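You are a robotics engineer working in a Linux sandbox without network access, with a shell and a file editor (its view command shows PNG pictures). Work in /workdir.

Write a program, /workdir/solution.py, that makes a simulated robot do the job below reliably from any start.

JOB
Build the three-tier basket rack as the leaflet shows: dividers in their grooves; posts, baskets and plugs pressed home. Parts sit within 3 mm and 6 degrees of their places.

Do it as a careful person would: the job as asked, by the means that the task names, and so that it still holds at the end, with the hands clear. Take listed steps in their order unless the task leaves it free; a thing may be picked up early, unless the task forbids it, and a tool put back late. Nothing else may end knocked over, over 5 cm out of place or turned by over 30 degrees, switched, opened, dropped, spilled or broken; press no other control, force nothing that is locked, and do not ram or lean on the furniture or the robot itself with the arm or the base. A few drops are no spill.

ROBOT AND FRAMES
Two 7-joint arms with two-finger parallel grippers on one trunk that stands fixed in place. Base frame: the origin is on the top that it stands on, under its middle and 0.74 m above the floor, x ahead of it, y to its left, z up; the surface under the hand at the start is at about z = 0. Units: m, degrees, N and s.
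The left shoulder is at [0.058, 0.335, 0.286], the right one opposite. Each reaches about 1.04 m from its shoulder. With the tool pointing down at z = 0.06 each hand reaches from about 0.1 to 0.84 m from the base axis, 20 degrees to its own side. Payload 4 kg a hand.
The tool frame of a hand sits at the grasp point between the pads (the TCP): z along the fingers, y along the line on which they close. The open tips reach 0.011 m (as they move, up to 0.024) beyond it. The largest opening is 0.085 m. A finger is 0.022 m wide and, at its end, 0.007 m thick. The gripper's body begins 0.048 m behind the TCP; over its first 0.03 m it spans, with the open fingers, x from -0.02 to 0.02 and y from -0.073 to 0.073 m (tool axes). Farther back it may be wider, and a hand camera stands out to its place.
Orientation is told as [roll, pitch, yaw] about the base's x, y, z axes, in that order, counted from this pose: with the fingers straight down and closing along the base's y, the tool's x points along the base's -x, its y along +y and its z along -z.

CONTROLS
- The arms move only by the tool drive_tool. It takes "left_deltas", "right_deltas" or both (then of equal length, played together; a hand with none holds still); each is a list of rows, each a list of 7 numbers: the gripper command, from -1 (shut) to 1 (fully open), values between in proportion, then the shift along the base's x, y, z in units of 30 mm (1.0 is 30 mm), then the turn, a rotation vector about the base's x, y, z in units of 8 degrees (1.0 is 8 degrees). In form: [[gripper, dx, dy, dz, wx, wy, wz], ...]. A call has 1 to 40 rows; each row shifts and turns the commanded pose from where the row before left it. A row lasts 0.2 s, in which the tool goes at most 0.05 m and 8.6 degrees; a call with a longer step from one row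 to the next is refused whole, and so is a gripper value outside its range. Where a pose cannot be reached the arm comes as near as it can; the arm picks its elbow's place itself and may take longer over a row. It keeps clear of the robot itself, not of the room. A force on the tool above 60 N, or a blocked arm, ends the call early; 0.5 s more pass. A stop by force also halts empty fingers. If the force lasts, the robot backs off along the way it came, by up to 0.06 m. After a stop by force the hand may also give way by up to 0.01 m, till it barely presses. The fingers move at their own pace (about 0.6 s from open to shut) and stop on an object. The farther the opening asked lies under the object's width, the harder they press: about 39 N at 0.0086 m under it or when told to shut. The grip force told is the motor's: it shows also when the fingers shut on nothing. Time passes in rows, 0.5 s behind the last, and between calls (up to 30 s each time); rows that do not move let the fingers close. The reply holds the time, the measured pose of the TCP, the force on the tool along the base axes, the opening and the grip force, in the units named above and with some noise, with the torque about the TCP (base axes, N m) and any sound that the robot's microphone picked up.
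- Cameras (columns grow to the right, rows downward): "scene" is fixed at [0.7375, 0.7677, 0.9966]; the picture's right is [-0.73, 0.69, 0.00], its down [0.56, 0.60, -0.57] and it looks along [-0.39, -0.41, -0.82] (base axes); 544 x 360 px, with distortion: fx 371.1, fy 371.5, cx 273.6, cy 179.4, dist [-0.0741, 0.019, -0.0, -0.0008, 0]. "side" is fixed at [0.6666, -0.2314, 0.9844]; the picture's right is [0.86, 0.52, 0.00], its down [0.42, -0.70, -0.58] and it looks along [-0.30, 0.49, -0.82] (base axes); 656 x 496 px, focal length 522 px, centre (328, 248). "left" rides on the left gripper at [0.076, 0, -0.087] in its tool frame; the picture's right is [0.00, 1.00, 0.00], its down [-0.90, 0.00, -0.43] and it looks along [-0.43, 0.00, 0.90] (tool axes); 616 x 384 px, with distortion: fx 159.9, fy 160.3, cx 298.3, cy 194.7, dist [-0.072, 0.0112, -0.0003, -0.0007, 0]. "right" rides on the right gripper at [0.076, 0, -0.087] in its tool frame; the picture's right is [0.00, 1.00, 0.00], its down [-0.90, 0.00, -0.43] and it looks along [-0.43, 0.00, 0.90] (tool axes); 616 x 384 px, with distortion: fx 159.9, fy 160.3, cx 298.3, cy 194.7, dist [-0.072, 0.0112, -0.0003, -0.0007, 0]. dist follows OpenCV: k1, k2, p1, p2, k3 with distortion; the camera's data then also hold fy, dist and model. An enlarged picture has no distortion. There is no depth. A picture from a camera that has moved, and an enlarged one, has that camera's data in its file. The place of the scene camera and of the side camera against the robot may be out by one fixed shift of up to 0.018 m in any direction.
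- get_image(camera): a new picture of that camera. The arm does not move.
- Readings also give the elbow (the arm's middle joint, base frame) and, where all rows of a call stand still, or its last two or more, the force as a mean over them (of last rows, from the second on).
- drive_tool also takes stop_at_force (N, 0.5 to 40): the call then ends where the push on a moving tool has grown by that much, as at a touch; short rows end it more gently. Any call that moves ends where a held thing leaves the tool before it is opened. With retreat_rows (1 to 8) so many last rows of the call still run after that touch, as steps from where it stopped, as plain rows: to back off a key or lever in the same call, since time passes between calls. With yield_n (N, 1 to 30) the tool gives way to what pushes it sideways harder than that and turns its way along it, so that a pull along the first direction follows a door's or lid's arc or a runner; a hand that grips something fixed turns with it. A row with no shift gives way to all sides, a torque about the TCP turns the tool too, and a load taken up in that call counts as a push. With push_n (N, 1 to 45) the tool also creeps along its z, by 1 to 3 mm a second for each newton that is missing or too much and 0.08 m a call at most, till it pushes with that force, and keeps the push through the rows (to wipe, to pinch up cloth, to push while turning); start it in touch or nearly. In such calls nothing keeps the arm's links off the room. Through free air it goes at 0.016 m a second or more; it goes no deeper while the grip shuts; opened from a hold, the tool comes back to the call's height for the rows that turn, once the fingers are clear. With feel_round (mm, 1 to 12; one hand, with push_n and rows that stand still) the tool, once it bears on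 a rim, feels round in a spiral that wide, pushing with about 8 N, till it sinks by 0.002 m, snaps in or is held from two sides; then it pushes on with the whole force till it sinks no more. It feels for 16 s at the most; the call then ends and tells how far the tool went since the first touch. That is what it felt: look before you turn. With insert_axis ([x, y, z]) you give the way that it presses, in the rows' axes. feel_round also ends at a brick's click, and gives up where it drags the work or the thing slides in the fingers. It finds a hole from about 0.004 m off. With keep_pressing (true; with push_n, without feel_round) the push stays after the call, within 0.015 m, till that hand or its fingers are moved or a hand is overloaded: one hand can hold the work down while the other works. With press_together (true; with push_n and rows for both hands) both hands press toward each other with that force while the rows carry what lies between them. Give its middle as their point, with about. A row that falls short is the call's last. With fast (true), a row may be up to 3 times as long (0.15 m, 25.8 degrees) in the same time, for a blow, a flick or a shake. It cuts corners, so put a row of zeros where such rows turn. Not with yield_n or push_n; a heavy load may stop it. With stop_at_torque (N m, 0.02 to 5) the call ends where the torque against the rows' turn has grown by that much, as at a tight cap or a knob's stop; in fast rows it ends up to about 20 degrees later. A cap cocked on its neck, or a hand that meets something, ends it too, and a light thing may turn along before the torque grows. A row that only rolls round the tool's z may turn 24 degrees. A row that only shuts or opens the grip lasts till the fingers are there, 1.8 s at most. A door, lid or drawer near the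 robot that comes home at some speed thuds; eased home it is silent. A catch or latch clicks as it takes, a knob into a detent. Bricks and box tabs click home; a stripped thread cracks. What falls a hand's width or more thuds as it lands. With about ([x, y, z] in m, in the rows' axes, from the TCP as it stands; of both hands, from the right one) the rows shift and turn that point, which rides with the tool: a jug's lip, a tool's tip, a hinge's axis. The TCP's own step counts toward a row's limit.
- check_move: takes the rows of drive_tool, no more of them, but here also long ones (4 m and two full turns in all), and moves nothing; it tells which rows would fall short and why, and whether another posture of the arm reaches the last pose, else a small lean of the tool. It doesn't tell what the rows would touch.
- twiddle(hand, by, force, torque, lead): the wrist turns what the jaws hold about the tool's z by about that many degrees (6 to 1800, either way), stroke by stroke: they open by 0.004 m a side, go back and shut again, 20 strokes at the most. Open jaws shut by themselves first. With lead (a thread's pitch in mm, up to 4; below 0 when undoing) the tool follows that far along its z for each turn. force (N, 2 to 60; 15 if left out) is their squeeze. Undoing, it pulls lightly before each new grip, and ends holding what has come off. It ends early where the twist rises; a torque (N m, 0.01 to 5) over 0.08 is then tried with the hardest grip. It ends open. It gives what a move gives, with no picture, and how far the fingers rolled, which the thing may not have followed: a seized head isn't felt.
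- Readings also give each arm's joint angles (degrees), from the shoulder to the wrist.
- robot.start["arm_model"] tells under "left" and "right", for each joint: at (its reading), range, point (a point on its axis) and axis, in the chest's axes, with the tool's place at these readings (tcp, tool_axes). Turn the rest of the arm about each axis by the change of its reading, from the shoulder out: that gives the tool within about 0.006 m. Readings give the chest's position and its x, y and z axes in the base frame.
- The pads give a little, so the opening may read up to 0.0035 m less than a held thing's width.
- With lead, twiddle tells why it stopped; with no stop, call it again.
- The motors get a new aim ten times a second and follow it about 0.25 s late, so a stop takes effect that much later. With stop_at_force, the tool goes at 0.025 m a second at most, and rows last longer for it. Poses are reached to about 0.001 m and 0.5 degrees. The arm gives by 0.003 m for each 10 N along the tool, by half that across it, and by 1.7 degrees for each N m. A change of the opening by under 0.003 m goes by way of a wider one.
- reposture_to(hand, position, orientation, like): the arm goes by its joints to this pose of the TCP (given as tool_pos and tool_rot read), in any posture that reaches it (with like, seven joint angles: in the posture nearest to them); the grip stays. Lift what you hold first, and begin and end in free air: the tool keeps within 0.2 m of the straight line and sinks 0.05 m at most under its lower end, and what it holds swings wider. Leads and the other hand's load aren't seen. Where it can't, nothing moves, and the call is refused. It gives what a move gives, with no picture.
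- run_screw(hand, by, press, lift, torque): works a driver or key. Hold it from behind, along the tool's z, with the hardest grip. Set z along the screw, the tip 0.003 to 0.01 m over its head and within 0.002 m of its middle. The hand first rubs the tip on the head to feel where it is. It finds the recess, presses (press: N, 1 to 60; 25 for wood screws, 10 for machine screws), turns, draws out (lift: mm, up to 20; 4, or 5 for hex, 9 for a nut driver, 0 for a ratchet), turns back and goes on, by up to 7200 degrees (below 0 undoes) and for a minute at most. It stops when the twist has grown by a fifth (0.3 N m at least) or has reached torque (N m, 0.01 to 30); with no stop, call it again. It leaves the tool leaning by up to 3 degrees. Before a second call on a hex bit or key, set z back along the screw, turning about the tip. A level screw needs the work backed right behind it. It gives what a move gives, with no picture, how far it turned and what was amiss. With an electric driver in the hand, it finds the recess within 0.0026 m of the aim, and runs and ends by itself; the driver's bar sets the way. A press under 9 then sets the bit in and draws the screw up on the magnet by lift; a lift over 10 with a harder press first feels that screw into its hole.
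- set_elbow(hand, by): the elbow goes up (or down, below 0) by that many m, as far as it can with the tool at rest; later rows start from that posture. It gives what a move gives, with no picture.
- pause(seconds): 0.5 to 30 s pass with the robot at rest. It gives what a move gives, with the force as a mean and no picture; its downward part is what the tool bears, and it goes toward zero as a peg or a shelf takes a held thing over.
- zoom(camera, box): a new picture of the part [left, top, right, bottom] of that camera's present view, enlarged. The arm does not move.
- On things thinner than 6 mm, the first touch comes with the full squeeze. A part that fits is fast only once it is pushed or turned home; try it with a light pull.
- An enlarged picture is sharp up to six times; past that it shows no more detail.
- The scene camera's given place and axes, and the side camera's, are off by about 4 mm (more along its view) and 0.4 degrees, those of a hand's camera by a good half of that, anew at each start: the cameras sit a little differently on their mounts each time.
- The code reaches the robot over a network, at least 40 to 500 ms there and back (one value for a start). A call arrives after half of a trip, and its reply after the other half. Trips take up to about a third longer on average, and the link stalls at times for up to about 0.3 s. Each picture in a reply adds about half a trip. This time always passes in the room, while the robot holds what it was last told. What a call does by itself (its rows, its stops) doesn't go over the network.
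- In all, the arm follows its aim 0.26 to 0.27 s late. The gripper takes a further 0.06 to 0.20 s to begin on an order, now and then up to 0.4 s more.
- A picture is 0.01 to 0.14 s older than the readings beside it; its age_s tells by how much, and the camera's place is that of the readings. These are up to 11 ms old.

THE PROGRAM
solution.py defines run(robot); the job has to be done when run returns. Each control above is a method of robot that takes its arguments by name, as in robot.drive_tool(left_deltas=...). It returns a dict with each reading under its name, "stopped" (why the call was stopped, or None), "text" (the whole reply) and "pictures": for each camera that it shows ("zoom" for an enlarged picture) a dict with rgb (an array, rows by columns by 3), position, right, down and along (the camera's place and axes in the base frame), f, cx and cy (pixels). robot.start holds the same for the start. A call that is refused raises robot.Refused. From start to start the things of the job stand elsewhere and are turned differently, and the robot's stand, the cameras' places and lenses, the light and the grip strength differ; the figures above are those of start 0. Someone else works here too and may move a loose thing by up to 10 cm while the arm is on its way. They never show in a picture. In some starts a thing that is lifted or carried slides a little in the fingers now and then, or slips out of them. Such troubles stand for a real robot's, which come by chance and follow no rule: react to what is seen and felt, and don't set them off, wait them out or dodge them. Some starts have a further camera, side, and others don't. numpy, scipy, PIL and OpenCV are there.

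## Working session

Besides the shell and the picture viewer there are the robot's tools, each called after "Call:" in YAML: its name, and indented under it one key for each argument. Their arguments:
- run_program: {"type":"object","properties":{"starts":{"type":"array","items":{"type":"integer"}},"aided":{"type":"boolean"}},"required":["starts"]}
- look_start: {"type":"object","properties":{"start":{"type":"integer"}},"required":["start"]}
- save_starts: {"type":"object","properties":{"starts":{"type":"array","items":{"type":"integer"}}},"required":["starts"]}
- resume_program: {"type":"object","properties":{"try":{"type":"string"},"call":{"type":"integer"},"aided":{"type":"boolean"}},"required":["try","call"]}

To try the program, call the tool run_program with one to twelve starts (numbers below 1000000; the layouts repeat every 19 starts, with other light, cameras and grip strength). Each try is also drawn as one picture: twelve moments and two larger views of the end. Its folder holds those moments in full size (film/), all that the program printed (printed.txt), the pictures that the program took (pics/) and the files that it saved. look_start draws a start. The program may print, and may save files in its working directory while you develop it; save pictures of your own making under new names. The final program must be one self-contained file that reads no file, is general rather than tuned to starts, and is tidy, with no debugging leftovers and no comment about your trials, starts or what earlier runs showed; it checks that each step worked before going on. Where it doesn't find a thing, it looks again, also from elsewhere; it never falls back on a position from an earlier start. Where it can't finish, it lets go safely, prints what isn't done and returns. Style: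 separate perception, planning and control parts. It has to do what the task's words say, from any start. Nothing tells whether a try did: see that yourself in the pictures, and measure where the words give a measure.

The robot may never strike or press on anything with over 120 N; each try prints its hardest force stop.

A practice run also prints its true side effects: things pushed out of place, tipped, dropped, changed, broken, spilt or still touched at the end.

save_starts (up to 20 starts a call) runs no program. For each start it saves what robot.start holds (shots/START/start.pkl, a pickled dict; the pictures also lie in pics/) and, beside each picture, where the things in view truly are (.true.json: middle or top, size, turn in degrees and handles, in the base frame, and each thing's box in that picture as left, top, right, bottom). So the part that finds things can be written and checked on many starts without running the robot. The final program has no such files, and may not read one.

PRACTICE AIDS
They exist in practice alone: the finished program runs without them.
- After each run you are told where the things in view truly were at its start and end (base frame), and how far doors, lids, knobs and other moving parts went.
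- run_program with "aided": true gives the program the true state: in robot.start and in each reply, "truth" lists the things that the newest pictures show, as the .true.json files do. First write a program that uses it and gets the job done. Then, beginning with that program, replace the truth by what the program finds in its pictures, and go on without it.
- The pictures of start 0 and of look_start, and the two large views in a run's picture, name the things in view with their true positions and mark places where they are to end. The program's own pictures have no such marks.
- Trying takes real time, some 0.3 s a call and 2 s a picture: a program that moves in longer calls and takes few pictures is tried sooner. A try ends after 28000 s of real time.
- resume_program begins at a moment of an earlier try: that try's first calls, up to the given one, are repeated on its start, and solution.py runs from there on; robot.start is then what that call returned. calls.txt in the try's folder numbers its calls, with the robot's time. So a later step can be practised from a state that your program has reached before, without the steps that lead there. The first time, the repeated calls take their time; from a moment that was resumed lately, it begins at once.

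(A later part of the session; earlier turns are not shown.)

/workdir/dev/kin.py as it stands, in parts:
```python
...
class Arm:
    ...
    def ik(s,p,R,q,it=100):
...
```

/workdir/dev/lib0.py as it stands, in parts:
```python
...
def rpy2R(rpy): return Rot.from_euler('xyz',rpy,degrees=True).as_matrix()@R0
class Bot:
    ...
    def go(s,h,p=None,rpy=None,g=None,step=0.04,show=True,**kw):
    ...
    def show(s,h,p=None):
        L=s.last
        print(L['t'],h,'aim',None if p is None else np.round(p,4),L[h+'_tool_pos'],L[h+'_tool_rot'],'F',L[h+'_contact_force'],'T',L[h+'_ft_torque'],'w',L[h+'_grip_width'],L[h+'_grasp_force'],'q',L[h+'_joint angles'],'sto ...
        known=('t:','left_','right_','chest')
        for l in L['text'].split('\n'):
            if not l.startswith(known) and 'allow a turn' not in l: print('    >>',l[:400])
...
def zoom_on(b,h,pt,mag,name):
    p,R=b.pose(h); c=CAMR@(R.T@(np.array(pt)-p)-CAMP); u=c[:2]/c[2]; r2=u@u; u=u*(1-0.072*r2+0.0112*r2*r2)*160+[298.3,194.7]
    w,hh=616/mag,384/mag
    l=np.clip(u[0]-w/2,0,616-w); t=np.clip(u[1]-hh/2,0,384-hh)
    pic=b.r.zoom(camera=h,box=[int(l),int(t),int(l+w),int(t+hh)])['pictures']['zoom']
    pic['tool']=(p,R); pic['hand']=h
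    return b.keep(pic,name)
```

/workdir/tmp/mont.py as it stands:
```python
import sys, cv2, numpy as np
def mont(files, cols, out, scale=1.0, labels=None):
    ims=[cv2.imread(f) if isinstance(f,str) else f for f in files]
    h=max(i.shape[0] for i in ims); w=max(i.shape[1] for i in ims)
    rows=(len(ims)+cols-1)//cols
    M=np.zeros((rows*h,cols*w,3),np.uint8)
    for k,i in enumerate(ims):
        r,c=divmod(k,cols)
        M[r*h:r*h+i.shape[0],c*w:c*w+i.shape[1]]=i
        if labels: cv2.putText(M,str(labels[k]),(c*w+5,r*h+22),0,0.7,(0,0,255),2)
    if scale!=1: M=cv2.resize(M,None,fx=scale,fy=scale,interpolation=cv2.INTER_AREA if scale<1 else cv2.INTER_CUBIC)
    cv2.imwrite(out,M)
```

View /workdir/tmp/m1.png

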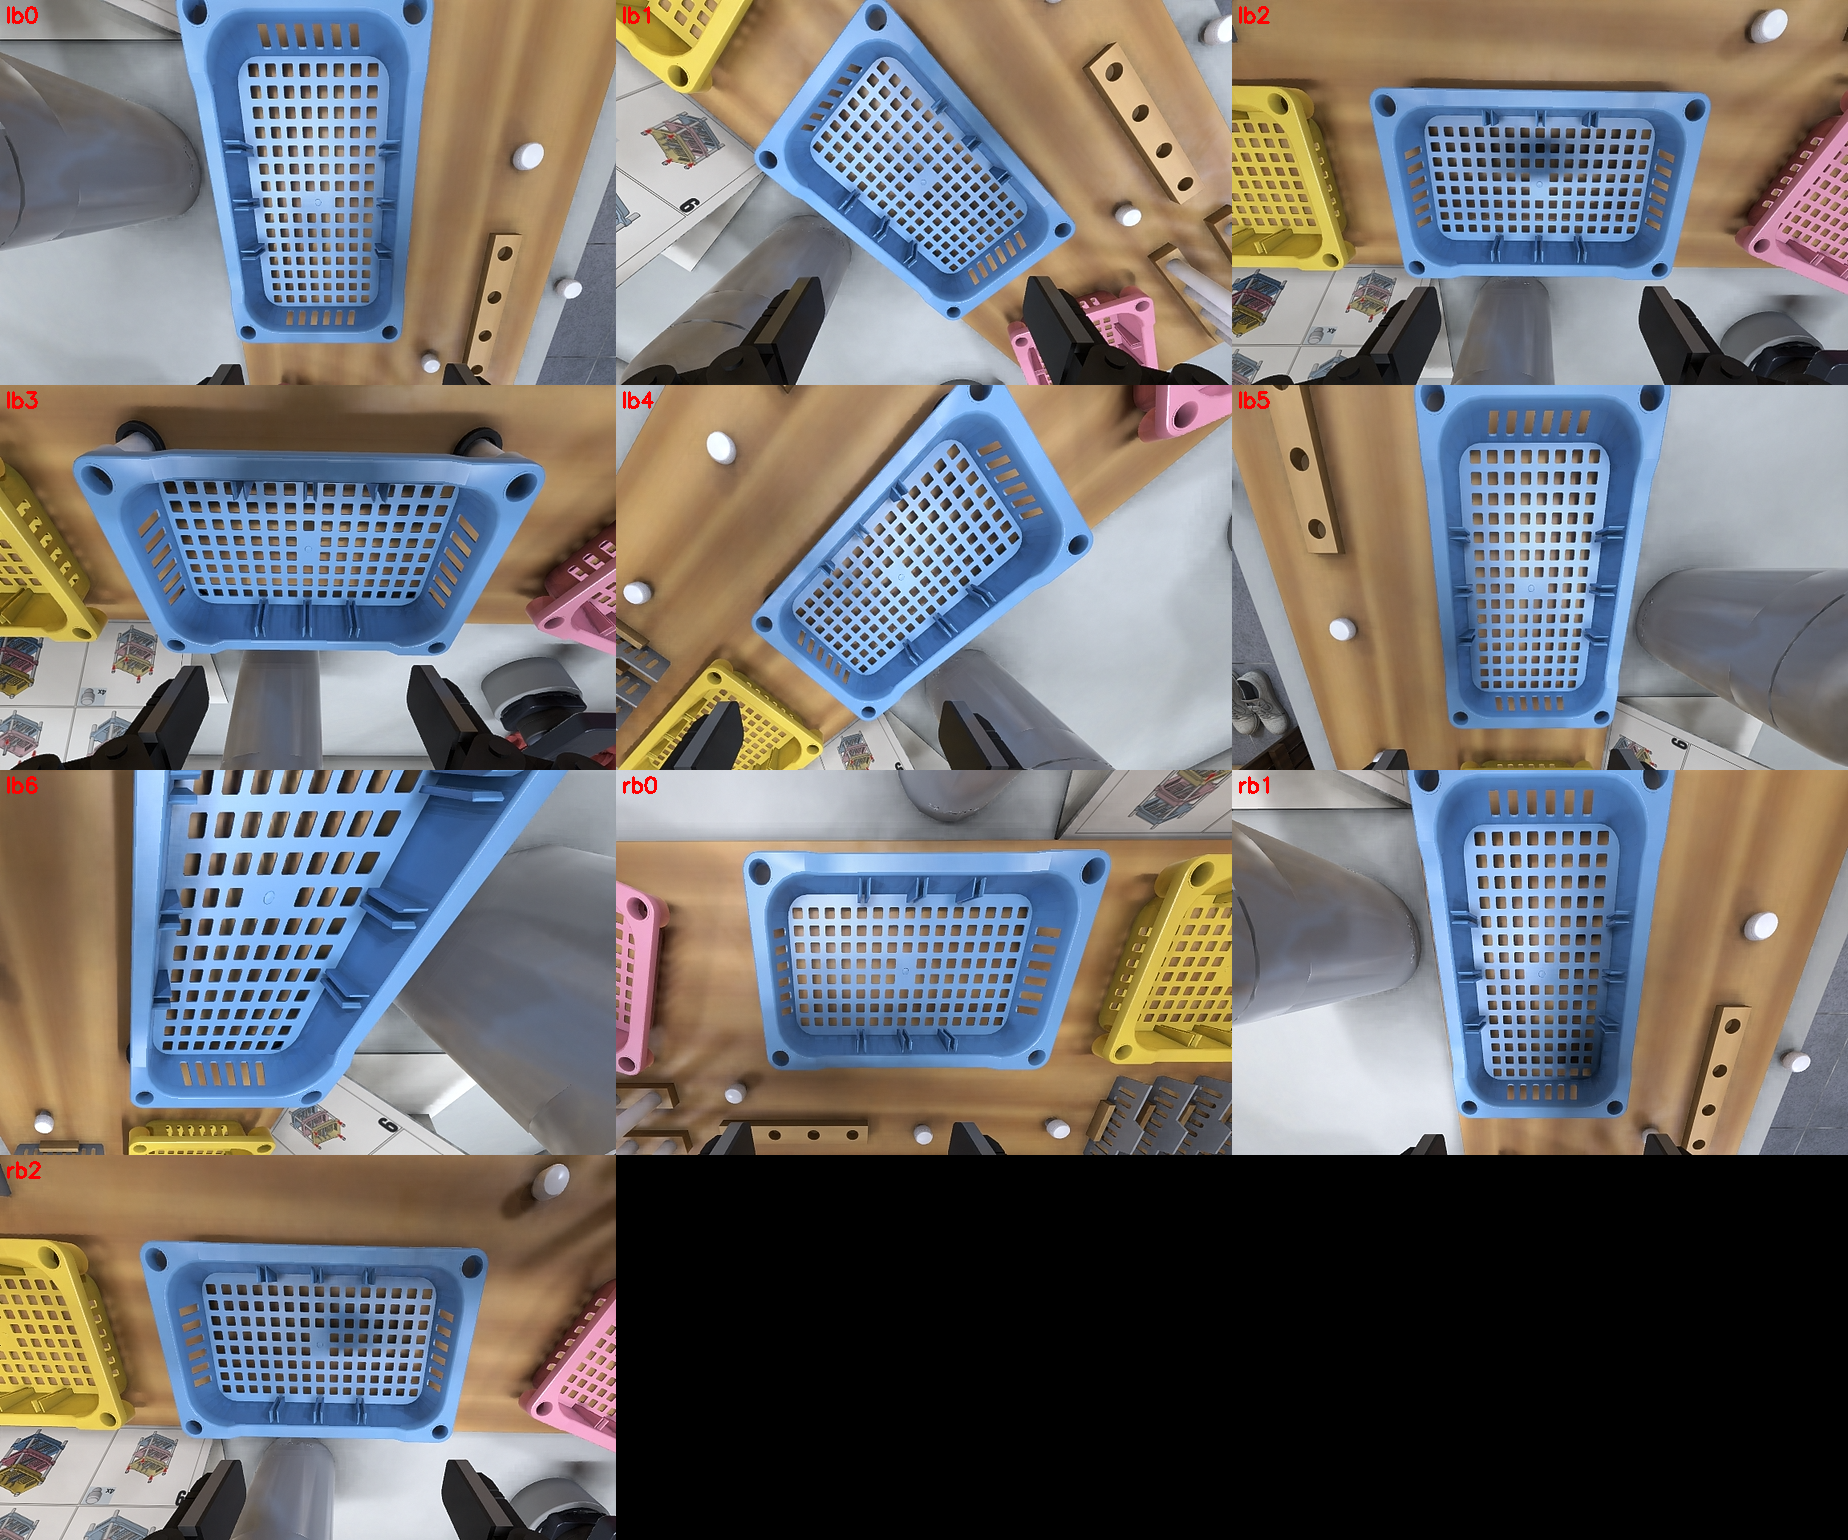

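View /workdir/tmp/m2.png

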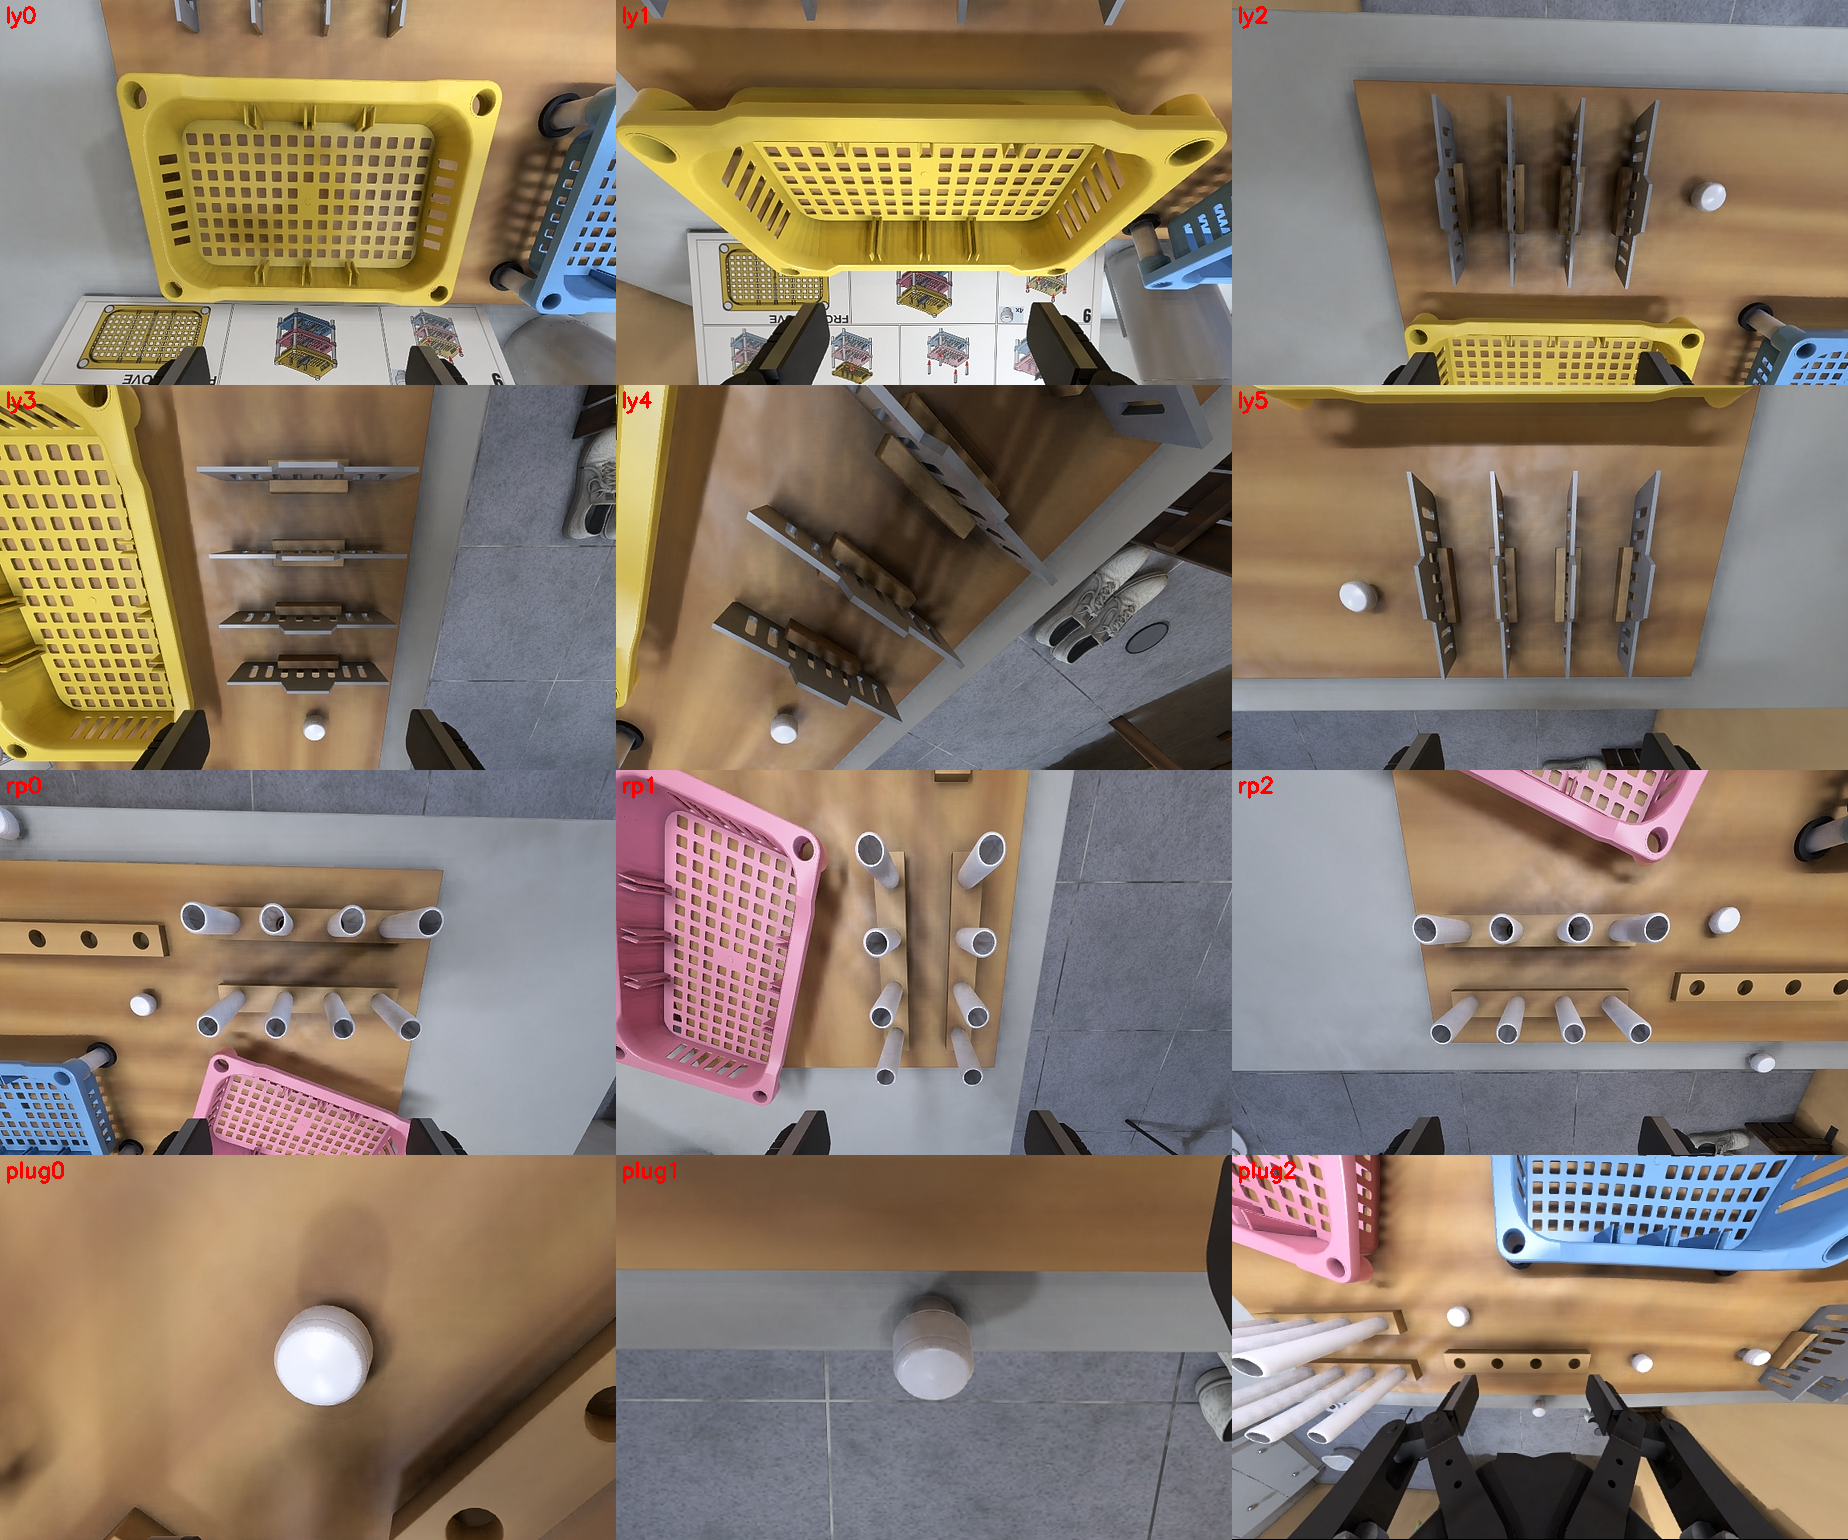

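```bash
cd /workdir; cat > dev/geo1.py <<'E'
import pickle,cv2,numpy as np,sys
from scipy.spatial.transform import Rotation as Rot
from scipy.optimize import least_squares
d='runs/007_start0/'
CAMP=np.array([0.076,0,-0.087]); CAMR=np.array([[0,1,0],[-0.9031,0,-0.4295],[-0.4295,0,0.9031]])
def load(n,d=d):
    p=pickle.load(open(d+n+'.pkl','rb')); p['R']=np.array([p['right'],p['down'],p['along']]); 
    u,s,vt=np.linalg.svd(p['R']); p['R']=u@vt; p['t']=np.array(p['position']); return p
def corrected(p,c):
    q=dict(p); q['R']=Rot.from_rotvec(c[3:6]).as_matrix()@p['R']; q['t']=p['t']+p['R'].T@c[:3]
    if len(c)>6: q['f']=p['f']*(1+c[6]); 
    if len(c)>7: q['cx']=p['cx']+c[7]; q['cy']=p['cy']+c[8]
    return q
def proj(p,X):
    c=(X-p['t'])@p['R'].T
    return c[...,:2]/c[...,2:]*p['f']+[p['cx'],p['cy']]
def rect(p,o,ex,ey,w,h,res):
    a=(np.arange(int(w/res))-(int(w/res)-1)/2)*res; b=(np.arange(int(h/res))-(int(h/res)-1)/2)*res
    X=np.array(o)+a[None,:,None]*np.array(ex)+b[:,None,None]*np.array(ey)
    u=proj(p,X).astype(np.float32)
    return cv2.remap(p['rgb'],u[...,0],u[...,1],cv2.INTER_LINEAR)
if __name__=='__main__':
    names=[f'lb{i}' for i in range(7)]+['rb0','rb1','rb2']
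    P={n:load(n) for n in names}
    for n in names[:3]+names[-2:]:
        p=P[n]; tp,R=p['tool']; print(n,p['f'],p['cx'],p['cy'],(R.T@(p['t']-tp)).round(4),np.round(Rot.from_matrix(p['R']@R@CAMR.T).as_rotvec(degrees=True),2))
    blobs={}
    for n,p in P.items():
        im=p['rgb'].astype(np.float32); bl=(im[...,2]-im[...,0])/(im.sum(2)+30)
        up=cv2.resize(bl,None,fx=4,fy=4,interpolation=cv2.INTER_CUBIC)
        bg=cv2.morphologyEx(up,cv2.MORPH_CLOSE,np.ones((81,81)))
        m=((up<0.04)).astype(np.uint8)
        k,lab,st,ce=cv2.connectedComponentsWithStats(m)
        blobs[n]=(ce[(st[:,4]>300)&(st[:,4]<10000)]+0.5)/4-0.5
    # find floor height by consistency
    for z in np.arange(0.03,0.07,0.004):
        A=[]
        for n in ['lb0','lb5','lb2','lb3']:
            p=P[n]; r=np.c_[(blobs[n]-[p['cx'],p['cy']])/p['f'],np.ones(len(blobs[n]))]@p['R']
            X=p['t']+r*((z-p['t'][2])/r[:,2])[:,None]; X=X[(abs(X[:,0]-0.218)<0.04)&(abs(X[:,1]-0.3)<0.07)]; A.append(X)
        print(round(z,3),[round(1000*np.median(np.linalg.norm(a[:,None]-A[0][None],axis=2).min(1)),2) for a in A[1:]])
    pickle.dump(blobs,open('tmp/blobs.pkl','wb'))
    sys.path.insert(0,'tmp'); from mont import mont
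    mont([rect(P[n],[0.218,0.3,0.046],[0,1,0],[1,0,0],0.26,0.17,0.0004)[:,:,::-1] for n in ['lb0','lb5','lb2','lb3']],2,'tmp/m1.png')
E
python3 dev/geo1.py
```

```text
lb0 285.5 343.1 320.9 [ 0.0754  0.0011 -0.0869] [0.03 0.1  0.01]
lb1 290.5 307.6 232.7 [ 0.0758  0.0007 -0.087 ] [ 0.05  0.04 -0.03]
lb2 289.9 307.6 242.9 [ 0.0768  0.0003 -0.0869] [ 0.14 -0.02  0.02]
rb1 285.4 309.4 319.1 [ 0.0746  0.0003 -0.0871] [0.09 0.01 0.03]
rb2 289.0 340.0 259.2 [ 0.0759  0.0008 -0.0868] [ 0.07 -0.04 -0.  ]
0.03 [np.float64(2.1), np.float64(1.77), np.float64(2.39)]
0.034 [np.float64(2.47), np.float64(2.44), np.float64(4.56)]
0.038 [np.float64(2.84), np.float64(3.24), np.float64(5.84)]
0.042 [np.float64(3.24), np.float64(3.9), np.float64(3.57)]
0.046 [np.float64(3.62), np.float64(4.42), np.float64(1.9)]
0.05 [np.float64(4.01), np.float64(5.09), np.float64(2.48)]
0.054 [np.float64(4.42), np.float64(5.73), np.float64(4.78)]
0.058 [np.float64(4.81), np.float64(5.53), np.float64(5.56)]
0.062 [np.float64(5.21), np.float64(4.79), np.float64(4.31)]
0.066 [np.float64(5.61), np.float64(4.13), np.float64(2.82)]
0.07 [np.float64(5.3), np.float64(3.46), np.float64(4.37)]
```

View /workdir/tmp/m1.png

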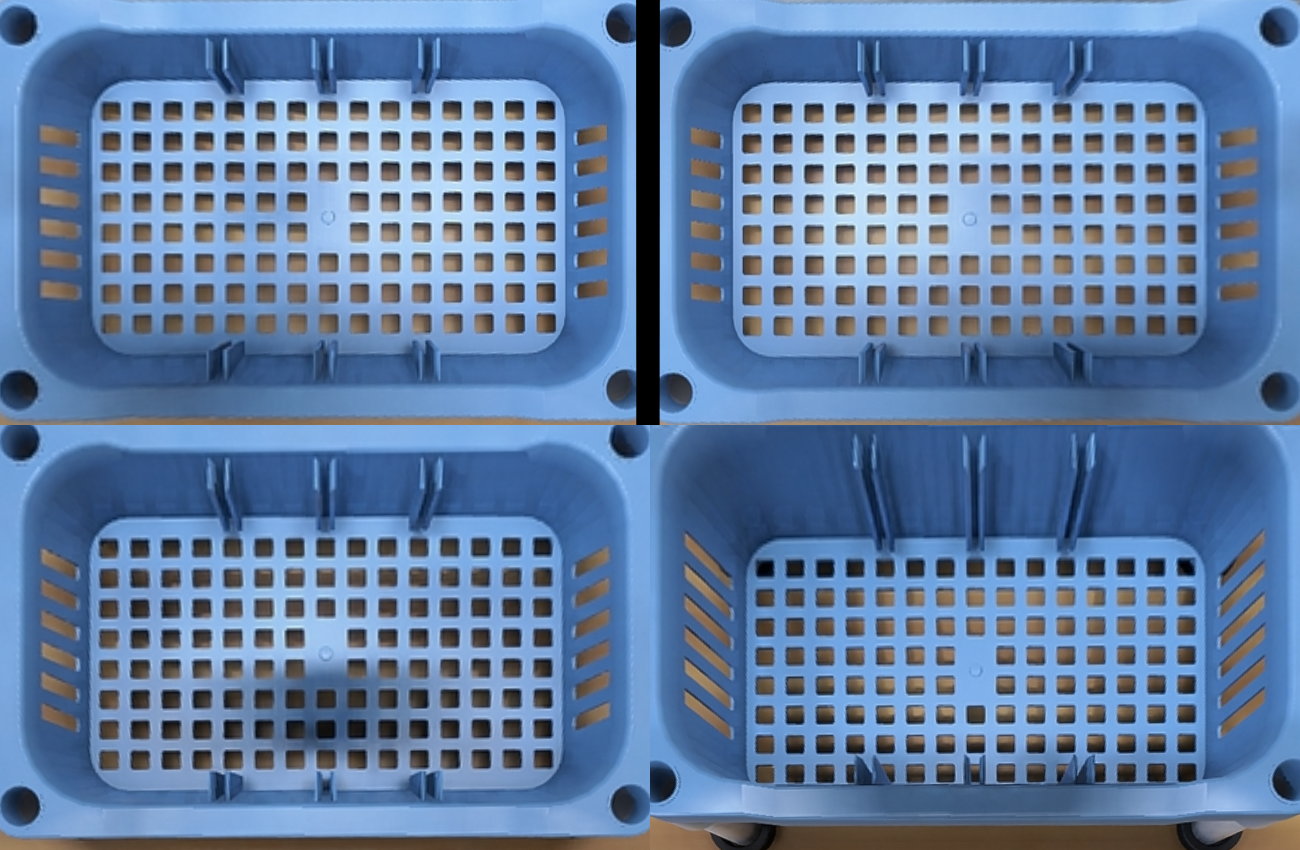

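```bash
cd /workdir; cat > dev/geo2.py <<'E'
import sys; sys.path.insert(0,'dev'); sys.path.insert(0,'tmp')
from geo1 import *
names=[f'lb{i}' for i in range(7)]+['rb0','rb1','rb2']
P={n:load(n) for n in names}; blobs=pickle.load(open('tmp/blobs.pkl','rb'))
I,J=np.meshgrid(np.arange(15)-7,np.arange(8)-3.5); I=I.ravel();J=J.ravel()
def grid(x): 
    G=np.c_[J*x[7],I*x[6],0*I]
    return G@Rot.from_rotvec(x[3:6]).as_matrix().T+x[:3]
def cam(x,n): return corrected(P[n],np.r_[x[8:14] if n[0]=='l' else x[14:20],x[20:]])
best=None
for z in (0.016,0.02,0.024,0.028):
  for pp in (0.0128,0.0131,0.0134):
    x=np.zeros(20); x[:3]=[0.218,0.30,z]; x[6:8]=pp,pp
    for it in range(4):
        M={}
        for n in names:
            u=proj(cam(x,n),grid(x)); D=np.linalg.norm(u[:,None]-blobs[n][None],axis=2); j=D.argmin(1); ok=D.min(1)<(6 if it<2 else 1.5)
            M[n]=(ok,blobs[n][j[ok]])
        def res(x): return np.concatenate([(proj(cam(x,n),grid(x))[M[n][0]]-M[n][1]).ravel() for n in names]+[x[8:20]*np.tile([50]*3+[25]*3,2)])
        r=least_squares(res,x,loss='soft_l1',f_scale=0.3,x_scale=0.001); x=r.x
    c=sum(M[n][0].sum() for n in names)
    if best is None or c>best[0]: best=(c,x,M)
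c,x,M=best
np.set_printoptions(suppress=True,precision=5,linewidth=150)
print(c,x)
for n in names:
    e=proj(cam(x,n),grid(x))[M[n][0]]-M[n][1]; print(n,len(e),np.median(e,0),np.median(abs(e),0))
x2=least_squares(res,np.r_[x,0,0,0],loss='soft_l1',f_scale=0.3,x_scale=np.r_[[0.001]*21,1,1]).x; print(x2)
pickle.dump(x,open('tmp/ba.pkl','wb'))
# sockets
from mont import mont
for z in (0.068,):
    ims=[]
    for n in ['lb1','lb2','lb3','lb4','rb0','rb2']:
        for sx,sy in ((-1,-1),(-1,1),(1,-1),(1,1)):
            im=rect(cam(x,n),[x[0]+sx*0.064,x[1]+sy*0.108,z],[0,1,0],[1,0,0],0.036,0.036,0.0002)[:,:,::-1].copy()
            cv2.circle(im,(90,90),42,(0,0,255),1); ims.append(im)
    mont(ims,8,'tmp/m1.png')
E
python3 dev/geo2.py
```

```text
1116 [ 0.21861  0.29942  0.0254   0.00458  0.00458 -0.00133  0.01346  0.01318  0.00087 -0.0025  -0.0026   0.0139   0.00157 -0.0017  -0.00093  0.00189
 -0.00236 -0.00634  0.0031  -0.00429]
lb0 114 [-0.63631  0.17398] [0.63631 0.27936]
lb1 113 [0.03579 0.11924] [0.159   0.22576]
lb2 117 [0.26905 0.20204] [0.27284 0.23429]
lb3 108 [-0.03002 -0.21631] [0.1251  0.22412]
lb4 115 [0.18062 0.10862] [0.23038 0.1364 ]
lb5 118 [ 0.31097 -0.25964] [0.31418 0.25964]
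lb6 77 [-0.40505  0.029  ] [0.40505 0.22611]
rb0 118 [0.13674 0.48328] [0.15682 0.48328]
rb1 118 [ 0.01334 -0.24559] [0.18067 0.25073]
rb2 118 [-0.14288 -0.15599] [0.16509 0.16464]
[ 0.21856  0.29952  0.02667  0.00274  0.00368 -0.00178  0.01348  0.0132   0.00029 -0.00042 -0.00033  0.00165  0.00628 -0.00214 -0.00265  0.00195
 -0.00051 -0.01184  0.00385 -0.00561 -0.01092 -1.94117 -2.17429]
```

View /workdir/tmp/m1.png

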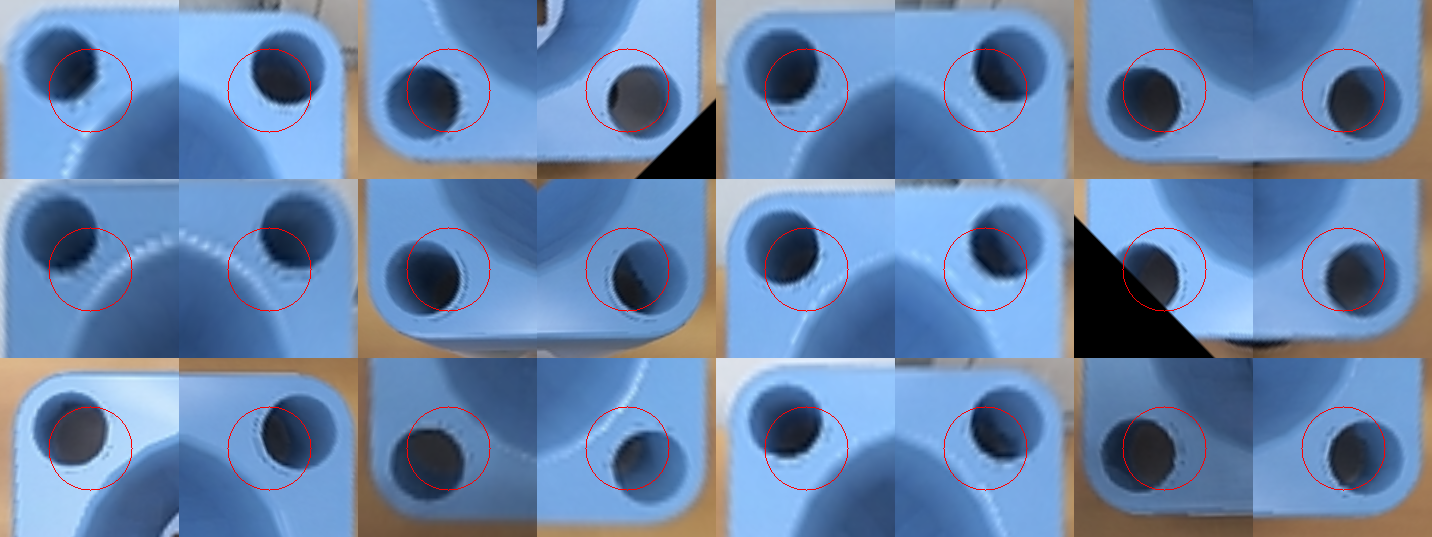

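```bash
cd /workdir; cat dev/kin.py | sed '/^if __name__/,$d' > dev/kin_only.py; cat > dev/s1.py <<'E'
import time
def run(robot):
    b=Bot(robot); t0=time.time()
    B=[0.218,0.30,0.05]
    def pause(h,t=0.5):
        b.last=robot.pause(seconds=t); b.show(h)
    b.go('left',[0.40,0.45,0.30],[0,0,-45])
    for i in range(3): pause('left')
    print('zero row'); b.last=robot.drive_tool(left_deltas=[[1,0,0,0,0,0,0]]); b.show('left'); pause('left')
    print('1mm steps')
    for i in range(3): b.last=robot.drive_tool(left_deltas=[[1,1/30,0,0,0,0,0]]); b.show('left')
    for i in range(3): b.last=robot.drive_tool(left_deltas=[[1,-1/30,0,0,0,0,0]]); b.show('left')
    print('wall',time.time()-t0)
    A=Arm(robot.start,'left'); k=0
    for p,r in [([0.24,0.24,0.22],[0,0,-90]),([0.21,0.30,0.21],[0,0,-179]),([0.24,0.30,0.17],[0,-20,-179]),([0.24,0.36,0.22],[0,0,-270]),([0.21,0.30,0.30],[0,0,-179]),([0.20,0.30,0.15],[0,0,-179]),([0.30,0.30,0.25],[0,0,-20])]:
        q,ok=A.ik(np.array(p),rpy2R(r),np.radians([0,-10,0,130,0,60,-180-r[2]]))
        print(ok,np.degrees(q).round(1))
        try:
            b.last=robot.reposture_to(hand='left',position=p,orientation=[r[0],r[1],(r[2]+180)%360-180],like=[float(x) for x in np.degrees(q)]); b.show('left',p)
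        except robot.Refused as e: print('refused',e); continue
        pause('left',1.0)
        zoom_on(b,'left',B,2,f'lb{k}'); k+=1
        print('wall',time.time()-t0)
    b.last=robot.reposture_to(hand='left',position=[0.35,0.65,0.3],orientation=[0,0,-90]); b.show('left')
    A=Arm(robot.start,'right'); k=0
    for p,r in [([0.27,0.25,0.21],[0,0,0]),([0.22,0.24,0.21],[0,0,-90]),([0.20,0.28,0.21],[0,0,-179]),([0.22,0.22,0.17],[0,-30,-270]),([0.27,0.25,0.28],[0,0,0])]:
        q,ok=A.ik(np.array(p),rpy2R(r),np.radians([70,45,0,60,0,75,110+r[2]]))
        print(ok,np.degrees(q).round(1))
        try:
            b.last=robot.reposture_to(hand='right',position=p,orientation=[r[0],r[1],(r[2]+180)%360-180],like=[float(x) for x in np.degrees(q)]); b.show('right',p)
        except robot.Refused as e: print('refused',e); continue
        pause('right',1.0)
        zoom_on(b,'right',B,2,f'rb{k}'); k+=1
    print('wall',time.time()-t0)
E
cat dev/lib0.py dev/kin_only.py dev/s1.py > solution.py
```

```text
(no output)
```

Call:
run_program:
  starts: [0,3]
  aided: true

```text
start 0: the program ran to its end; ended at 99 s after 47 calls; force stops 0; side effects: none; picture: runs/008_start0/film.png
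truly, at the start (base frame, m): grey divider middle [0.385, 0.55, 0.037], turned 90.0 degrees; grey divider middle [0.385, 0.595, 0.037], turned 90.0 degrees; grey divider middle [0.385, 0.64, 0.037], turned 90.0 degrees; grey divider middle [0.385, 0.685, 0.037], turned 90.0 degrees; pink basket middle [0.192, -0.032, 0.036], turned 68.0 degrees; yellow basket middle [0.218, 0.605, 0.036], turned 90.0 degrees; short post middle [0.415, -0.105, 0.067], turned 90.0 degrees; short post middle [0.415, -0.059, 0.067], turned 90.0 degrees; short post middle [0.415, -0.013, 0.067], turned 90.0 degrees; short post middle [0.415, 0.033, 0.067], turned 90.0 degrees; short post middle [0.35, -0.105, 0.067], turned 90.0 degrees; short post middle [0.35, -0.059, 0.067], turned 90.0 degrees; short post middle [0.35, -0.013, 0.067], turned 90.0 degrees; short post middle [0.35, 0.033, 0.067], turned 90.0 degrees; domed plug middle [0.343, 0.125, 0.024], turned -44.0 degrees; domed plug middle [0.484, 0.213, 0.012], turned 135.0 degrees
truly, at the end (base frame, m): grey divider middle [0.385, 0.55, 0.037], turned 90.0 degrees; grey divider middle [0.385, 0.595, 0.037], turned 90.0 degrees; grey divider middle [0.385, 0.64, 0.037], turned 90.0 degrees; grey divider middle [0.385, 0.685, 0.037], turned 90.0 degrees; pink basket middle [0.192, -0.032, 0.036], turned 68.0 degrees; yellow basket middle [0.218, 0.605, 0.036], turned 90.0 degrees; short post middle [0.415, -0.105, 0.067], turned 90.0 degrees; short post middle [0.415, -0.059, 0.067], turned 90.0 degrees; short post middle [0.415, -0.013, 0.067], turned 90.0 degrees; short post middle [0.415, 0.033, 0.067], turned 90.0 degrees; short post middle [0.35, -0.105, 0.067], turned 90.0 degrees; short post middle [0.35, -0.059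, 0.067], turned 90.0 degrees; short post middle [0.35, -0.013, 0.067], turned 90.0 degrees; short post middle [0.35, 0.033, 0.067], turned 90.0 degrees; domed plug middle [0.343, 0.125, 0.024], turned -44.0 degrees; domed plug middle [0.484, 0.213, 0.012], turned 135.0 degrees
[-3.1, -4.7, -9.1, 122.2, -0.8, 62.6, -165.4] stop None
53.0 left aim None [0.3004, 0.2996, 0.2503] [0.0, 0.1, -20.2] F [0.3, 0.2, 0.3] T [0.01, 0.0, 0.01] w 0.0852 0.1 q [-3.1, -4.7, -9.1, 122.2, -0.8, 62.6, -165.4] stop None
wall 76.86422109603882
59.8 left aim None [0.3502, 0.6498, 0.3001] [0.2, 0.2, -89.9] F [-0.4, 0.7, -0.8] T [0.01, 0.0, 0.02] w 0.0852 0.0 q [-61.1, 18.6, -18.2, 86.4, 5.9, 75.7, -47.8] stop None
True [ 7.000e+01  4.690e+01  1.000e-01  5.300e+01 -1.000e-01  8.010e+01
  1.101e+02]
62.0 right aim [0.27 0.25 0.21] [0.2696, 0.2502, 0.2101] [0.0, 0.0, 0.0] F [0.0, 0.1, 0.4] T [0.01, -0.01, -0.02] w 0.0853 0.1 q [68.9, 47.0, -2.8, 52.8, 2.1, 80.2, 108.8] stop None
63.6 right aim None [0.2698, 0.25, 0.2101] [0.0, 0.0, 0.0] F [0.3, -0.4, -0.5] T [-0.01, 0.01, -0.01] w 0.0853 0.1 q [68.8, 47.0, -2.8, 52.9, 2.1, 80.1, 108.8] stop None
True [74.2 43.  -0.1 60.7  0.  76.3 15.8]
69.3 right aim [0.22 0.24 0.21] [0.2194, 0.2399, 0.21] [-0.1, 0.0, -89.9] F [-0.2, -0.8, 0.8] T [0.0, 0.01, 0.01] w 0.0853 0.0 q [74.3, 43.0, 0.2, 60.7, -0.2, 76.4, 16.0] stop None
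70.8 right aim None [0.2195, 0.2399, 0.2099] [-0.1, -0.1, -89.9] F [0.1, 0.2, 0.2] T [0.04, 0.02, 0.01] w 0.0853 0.1 q [74.3, 43.0, 0.2, 60.7, -0.2, 76.4, 16.0] stop None
True [ 77.   48.4   0.2  49.9  -0.1  81.7 -75.9]
76.3 right aim [0.2  0.28 0.21] [0.1993, 0.2801, 0.2098] [0.0, -0.2, -179.2] F [0.5, 0.1, 0.1] T [0.02, 0.0, 0.02] w 0.0853 0.0 q [77.2, 48.4, 0.8, 49.9, -0.8, 81.7, -75.8] stop None
77.9 right aim None [0.1995, 0.28, 0.21] [0.0, -0.2, -179.2] F [-0.9, -0.2, 0.2] T [-0.02, 0.0, -0.02] w 0.0853 0.0 q [77.2, 48.4, 0.8, 49.9, -0.8, 81.7, -75.7] stop None
True [  58.    29.4  -13.9  105.2  -12.1   18.5 -147.9]
82.3 right aim [0.22 0.22 0.17] [0.2197, 0.2195, 0.1702] [0.0, -30.0, 89.9] F [-0.5, 0.1, 0.1] T [-0.02, 0.0, -0.04] w 0.0853 0.2 q [59.3, 29.1, -12.1, 105.3, -14.9, 18.7, -145.5] stop None
83.9 right aim None [0.2198, 0.2197, 0.1701] [0.0, -29.9, 90.0] F [-0.1, 0.8, 0.4] T [0.01, -0.01, 0.0] w 0.0853 0.0 q [59.3, 29.1, -12.0, 105.2, -14.9, 18.7, -145.4] stop None
True [ 70.1  46.    0.3  41.9  -0.2  92.1 110.1]
97.6 right aim [0.27 0.25 0.28] [0.2703, 0.25, 0.2798] [0.3, 0.0, -0.2] F [-0.5, 0.5, 0.7] T [0.0, 0.04, 0.01] w 0.0853 0.0 q [68.7, 45.9, -3.6, 42.3, 2.5, 91.6, 108.7] stop None
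99.2 right aim None [0.2702, 0.25, 0.2798] [0.3, 0.0, -0.2] F [0.4, -0.1, 0.4] T [-0.02, 0.01, 0.03] w 0.0853 0.1 q [68.7, 45.9, -3.6, 42.3, 2.5, 91.6, 108.7] stop None
wall 123.85661101341248

start 3: the program ran to its end; ended at 100 s after 47 calls; force stops 0; side effects: none; picture: runs/008_start3/film.png
truly, at the start (base frame, m): grey divider middle [0.385, 0.55, 0.037], turned 90.0 degrees; grey divider middle [0.385, 0.595, 0.037], turned 90.0 degrees; grey divider middle [0.385, 0.64, 0.037], turned 90.0 degrees; grey divider middle [0.385, 0.685, 0.037], turned 90.0 degrees; pink basket middle [0.218, -0.005, 0.036], turned 90.0 degrees; yellow basket middle [0.218, 0.605, 0.036], turned 90.0 degrees; short post middle [0.415, -0.105, 0.067], turned 90.0 degrees; short post middle [0.415, -0.059, 0.067], turned 90.0 degrees; short post middle [0.415, -0.013, 0.067], turned 90.0 degrees; short post middle [0.415, 0.033, 0.067], turned 90.0 degrees; short post middle [0.35, -0.105, 0.067], turned 90.0 degrees; short post middle [0.35, -0.059, 0.067], turned 90.0 degrees; short post middle [0.35, -0.013, 0.067], turned 90.0 degrees; short post middle [0.35, 0.033, 0.067], turned 90.0 degrees; domed plug middle [0.411, 0.44, 0.024], turned -37.0 degrees; domed plug middle [0.459, 0.082, 0.024], turned 163.0 degrees
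truly, at the end (base frame, m): grey divider middle [0.385, 0.55, 0.037], turned 90.0 degrees; grey divider middle [0.385, 0.595, 0.037], turned 90.0 degrees; grey divider middle [0.385, 0.64, 0.037], turned 90.0 degrees; grey divider middle [0.385, 0.685, 0.037], turned 90.0 degrees; pink basket middle [0.218, -0.005, 0.036], turned 90.0 degrees; yellow basket middle [0.218, 0.605, 0.036], turned 90.0 degrees; short post middle [0.415, -0.105, 0.067], turned 90.0 degrees; short post middle [0.415, -0.059, 0.067], turned 90.0 degrees; short post middle [0.415, -0.013, 0.067], turned 90.0 degrees; short post middle [0.415, 0.033, 0.067], turned 90.0 degrees; short post middle [0.35, -0.105, 0.067], turned 90.0 degrees; short post middle [0.35, -0.059, 0.067], turned 90.0 degrees; short post middle [0.35, -0.013, 0.067], turned 90.0 degrees; short post middle [0.35, 0.033, 0.067], turned 90.0 degrees; domed plug middle [0.411, 0.44, 0.024], turned -37.0 degrees; domed plug middle [0.459, 0.082, 0.024], turned 163.0 degrees
122.3, -1.0, 62.6, -165.2] stop None
53.4 left aim None [0.2996, 0.3, 0.2502] [-0.2, 0.0, -20.1] F [-0.3, 0.1, 0.5] T [-0.01, 0.02, -0.03] w 0.0852 0.1 q [-2.3, -4.9, -8.1, 122.3, -1.0, 62.6, -165.2] stop None
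wall 75.06533241271973
60.2 left aim None [0.3501, 0.6504, 0.2998] [-0.1, 0.0, -89.7] F [-0.4, -0.5, -0.3] T [-0.02, 0.02, -0.03] w 0.0852 0.2 q [-61.2, 18.9, -18.6, 86.0, 6.2, 76.1, -48.2] stop None
True [ 7.000e+01  4.690e+01  1.000e-01  5.300e+01 -1.000e-01  8.010e+01
  1.101e+02]
62.1 right aim [0.27 0.25 0.21] [0.27, 0.2501, 0.2093] [-0.1, 0.0, 0.0] F [-0.2, 0.0, -1.3] T [0.01, -0.03, -0.01] w 0.0852 0.0 q [69.3, 47.1, -1.9, 52.8, 1.5, 80.3, 109.2] stop None
63.7 right aim None [0.2701, 0.2503, 0.21] [0.0, 0.0, 0.0] F [-1.1, -0.1, -1.1] T [0.04, -0.03, 0.01] w 0.0852 0.0 q [69.2, 47.0, -1.9, 52.9, 1.4, 80.2, 109.2] stop None
True [74.2 42.9 -0.1 60.8  0.  76.3 15.8]
69.4 right aim [0.22 0.24 0.21] [0.2196, 0.2403, 0.2098] [0.0, -0.1, -90.1] F [-0.3, 0.1, 1.1] T [-0.01, 0.01, -0.02] w 0.0852 0.1 q [73.7, 43.1, -1.3, 60.5, 0.9, 76.5, 15.1] stop None
71.0 right aim None [0.2197, 0.2402, 0.2098] [0.0, -0.1, -90.1] F [1.0, -1.2, 0.4] T [0.0, 0.01, -0.01] w 0.0852 0.0 q [73.6, 43.1, -1.3, 60.5, 0.9, 76.5, 15.1] stop None
True [ 77.   48.4   0.2  49.9  -0.1  81.7 -75.9]
76.5 right aim [0.2  0.28 0.21] [0.2001, 0.2795, 0.21] [0.0, -0.2, -178.9] F [0.5, 0.2, 0.2] T [0.0, 0.02, 0.01] w 0.0852 0.0 q [77.0, 48.4, 0.3, 49.9, -0.4, 81.8, -75.6] stop None
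78.1 right aim None [0.2001, 0.2795, 0.2099] [0.0, -0.2, -178.8] F [-0.8, -0.5, 0.0] T [0.0, -0.02, -0.01] w 0.0852 0.0 q [77.0, 48.4, 0.3, 49.9, -0.4, 81.8, -75.6] stop None
True [  58.    29.3  -13.9  105.2  -12.1   18.5 -147.9]
82.5 right aim [0.22 0.22 0.17] [0.2199, 0.2198, 0.1701] [-0.1, -30.2, 90.2] F [0.5, 0.4, -0.2] T [0.02, 0.03, 0.01] w 0.0852 0.0 q [59.2, 29.1, -12.0, 105.5, -15.9, 18.3, -144.2] stop None
84.1 right aim None [0.2199, 0.2199, 0.17] [-0.1, -30.2, 90.3] F [0.1, 0.6, 0.1] T [-0.03, 0.03, -0.02] w 0.0852 0.2 q [59.3, 29.1, -12.0, 105.5, -15.8, 18.4, -144.2] stop None
True [ 70.1  46.    0.3  41.9  -0.2  92.1 110.1]
97.8 right aim [0.27 0.25 0.28] [0.2699, 0.2504, 0.28] [0.1, 0.1, -0.3] F [-0.5, 0.7, -0.5] T [-0.02, 0.02, -0.01] w 0.0852 0.0 q [69.2, 46.0, -2.1, 42.0, 1.4, 91.9, 109.1] stop None
99.4 right aim None [0.2698, 0.2504, 0.28] [0.1, 0.1, -0.3] F [0.7, -0.2, -0.3] T [0.0, -0.05, -0.01] w 0.0852 0.1 q [69.2, 46.0, -2.1, 42.0, 1.4, 91.9, 109.1] stop None
wall 123.42956113815308
```

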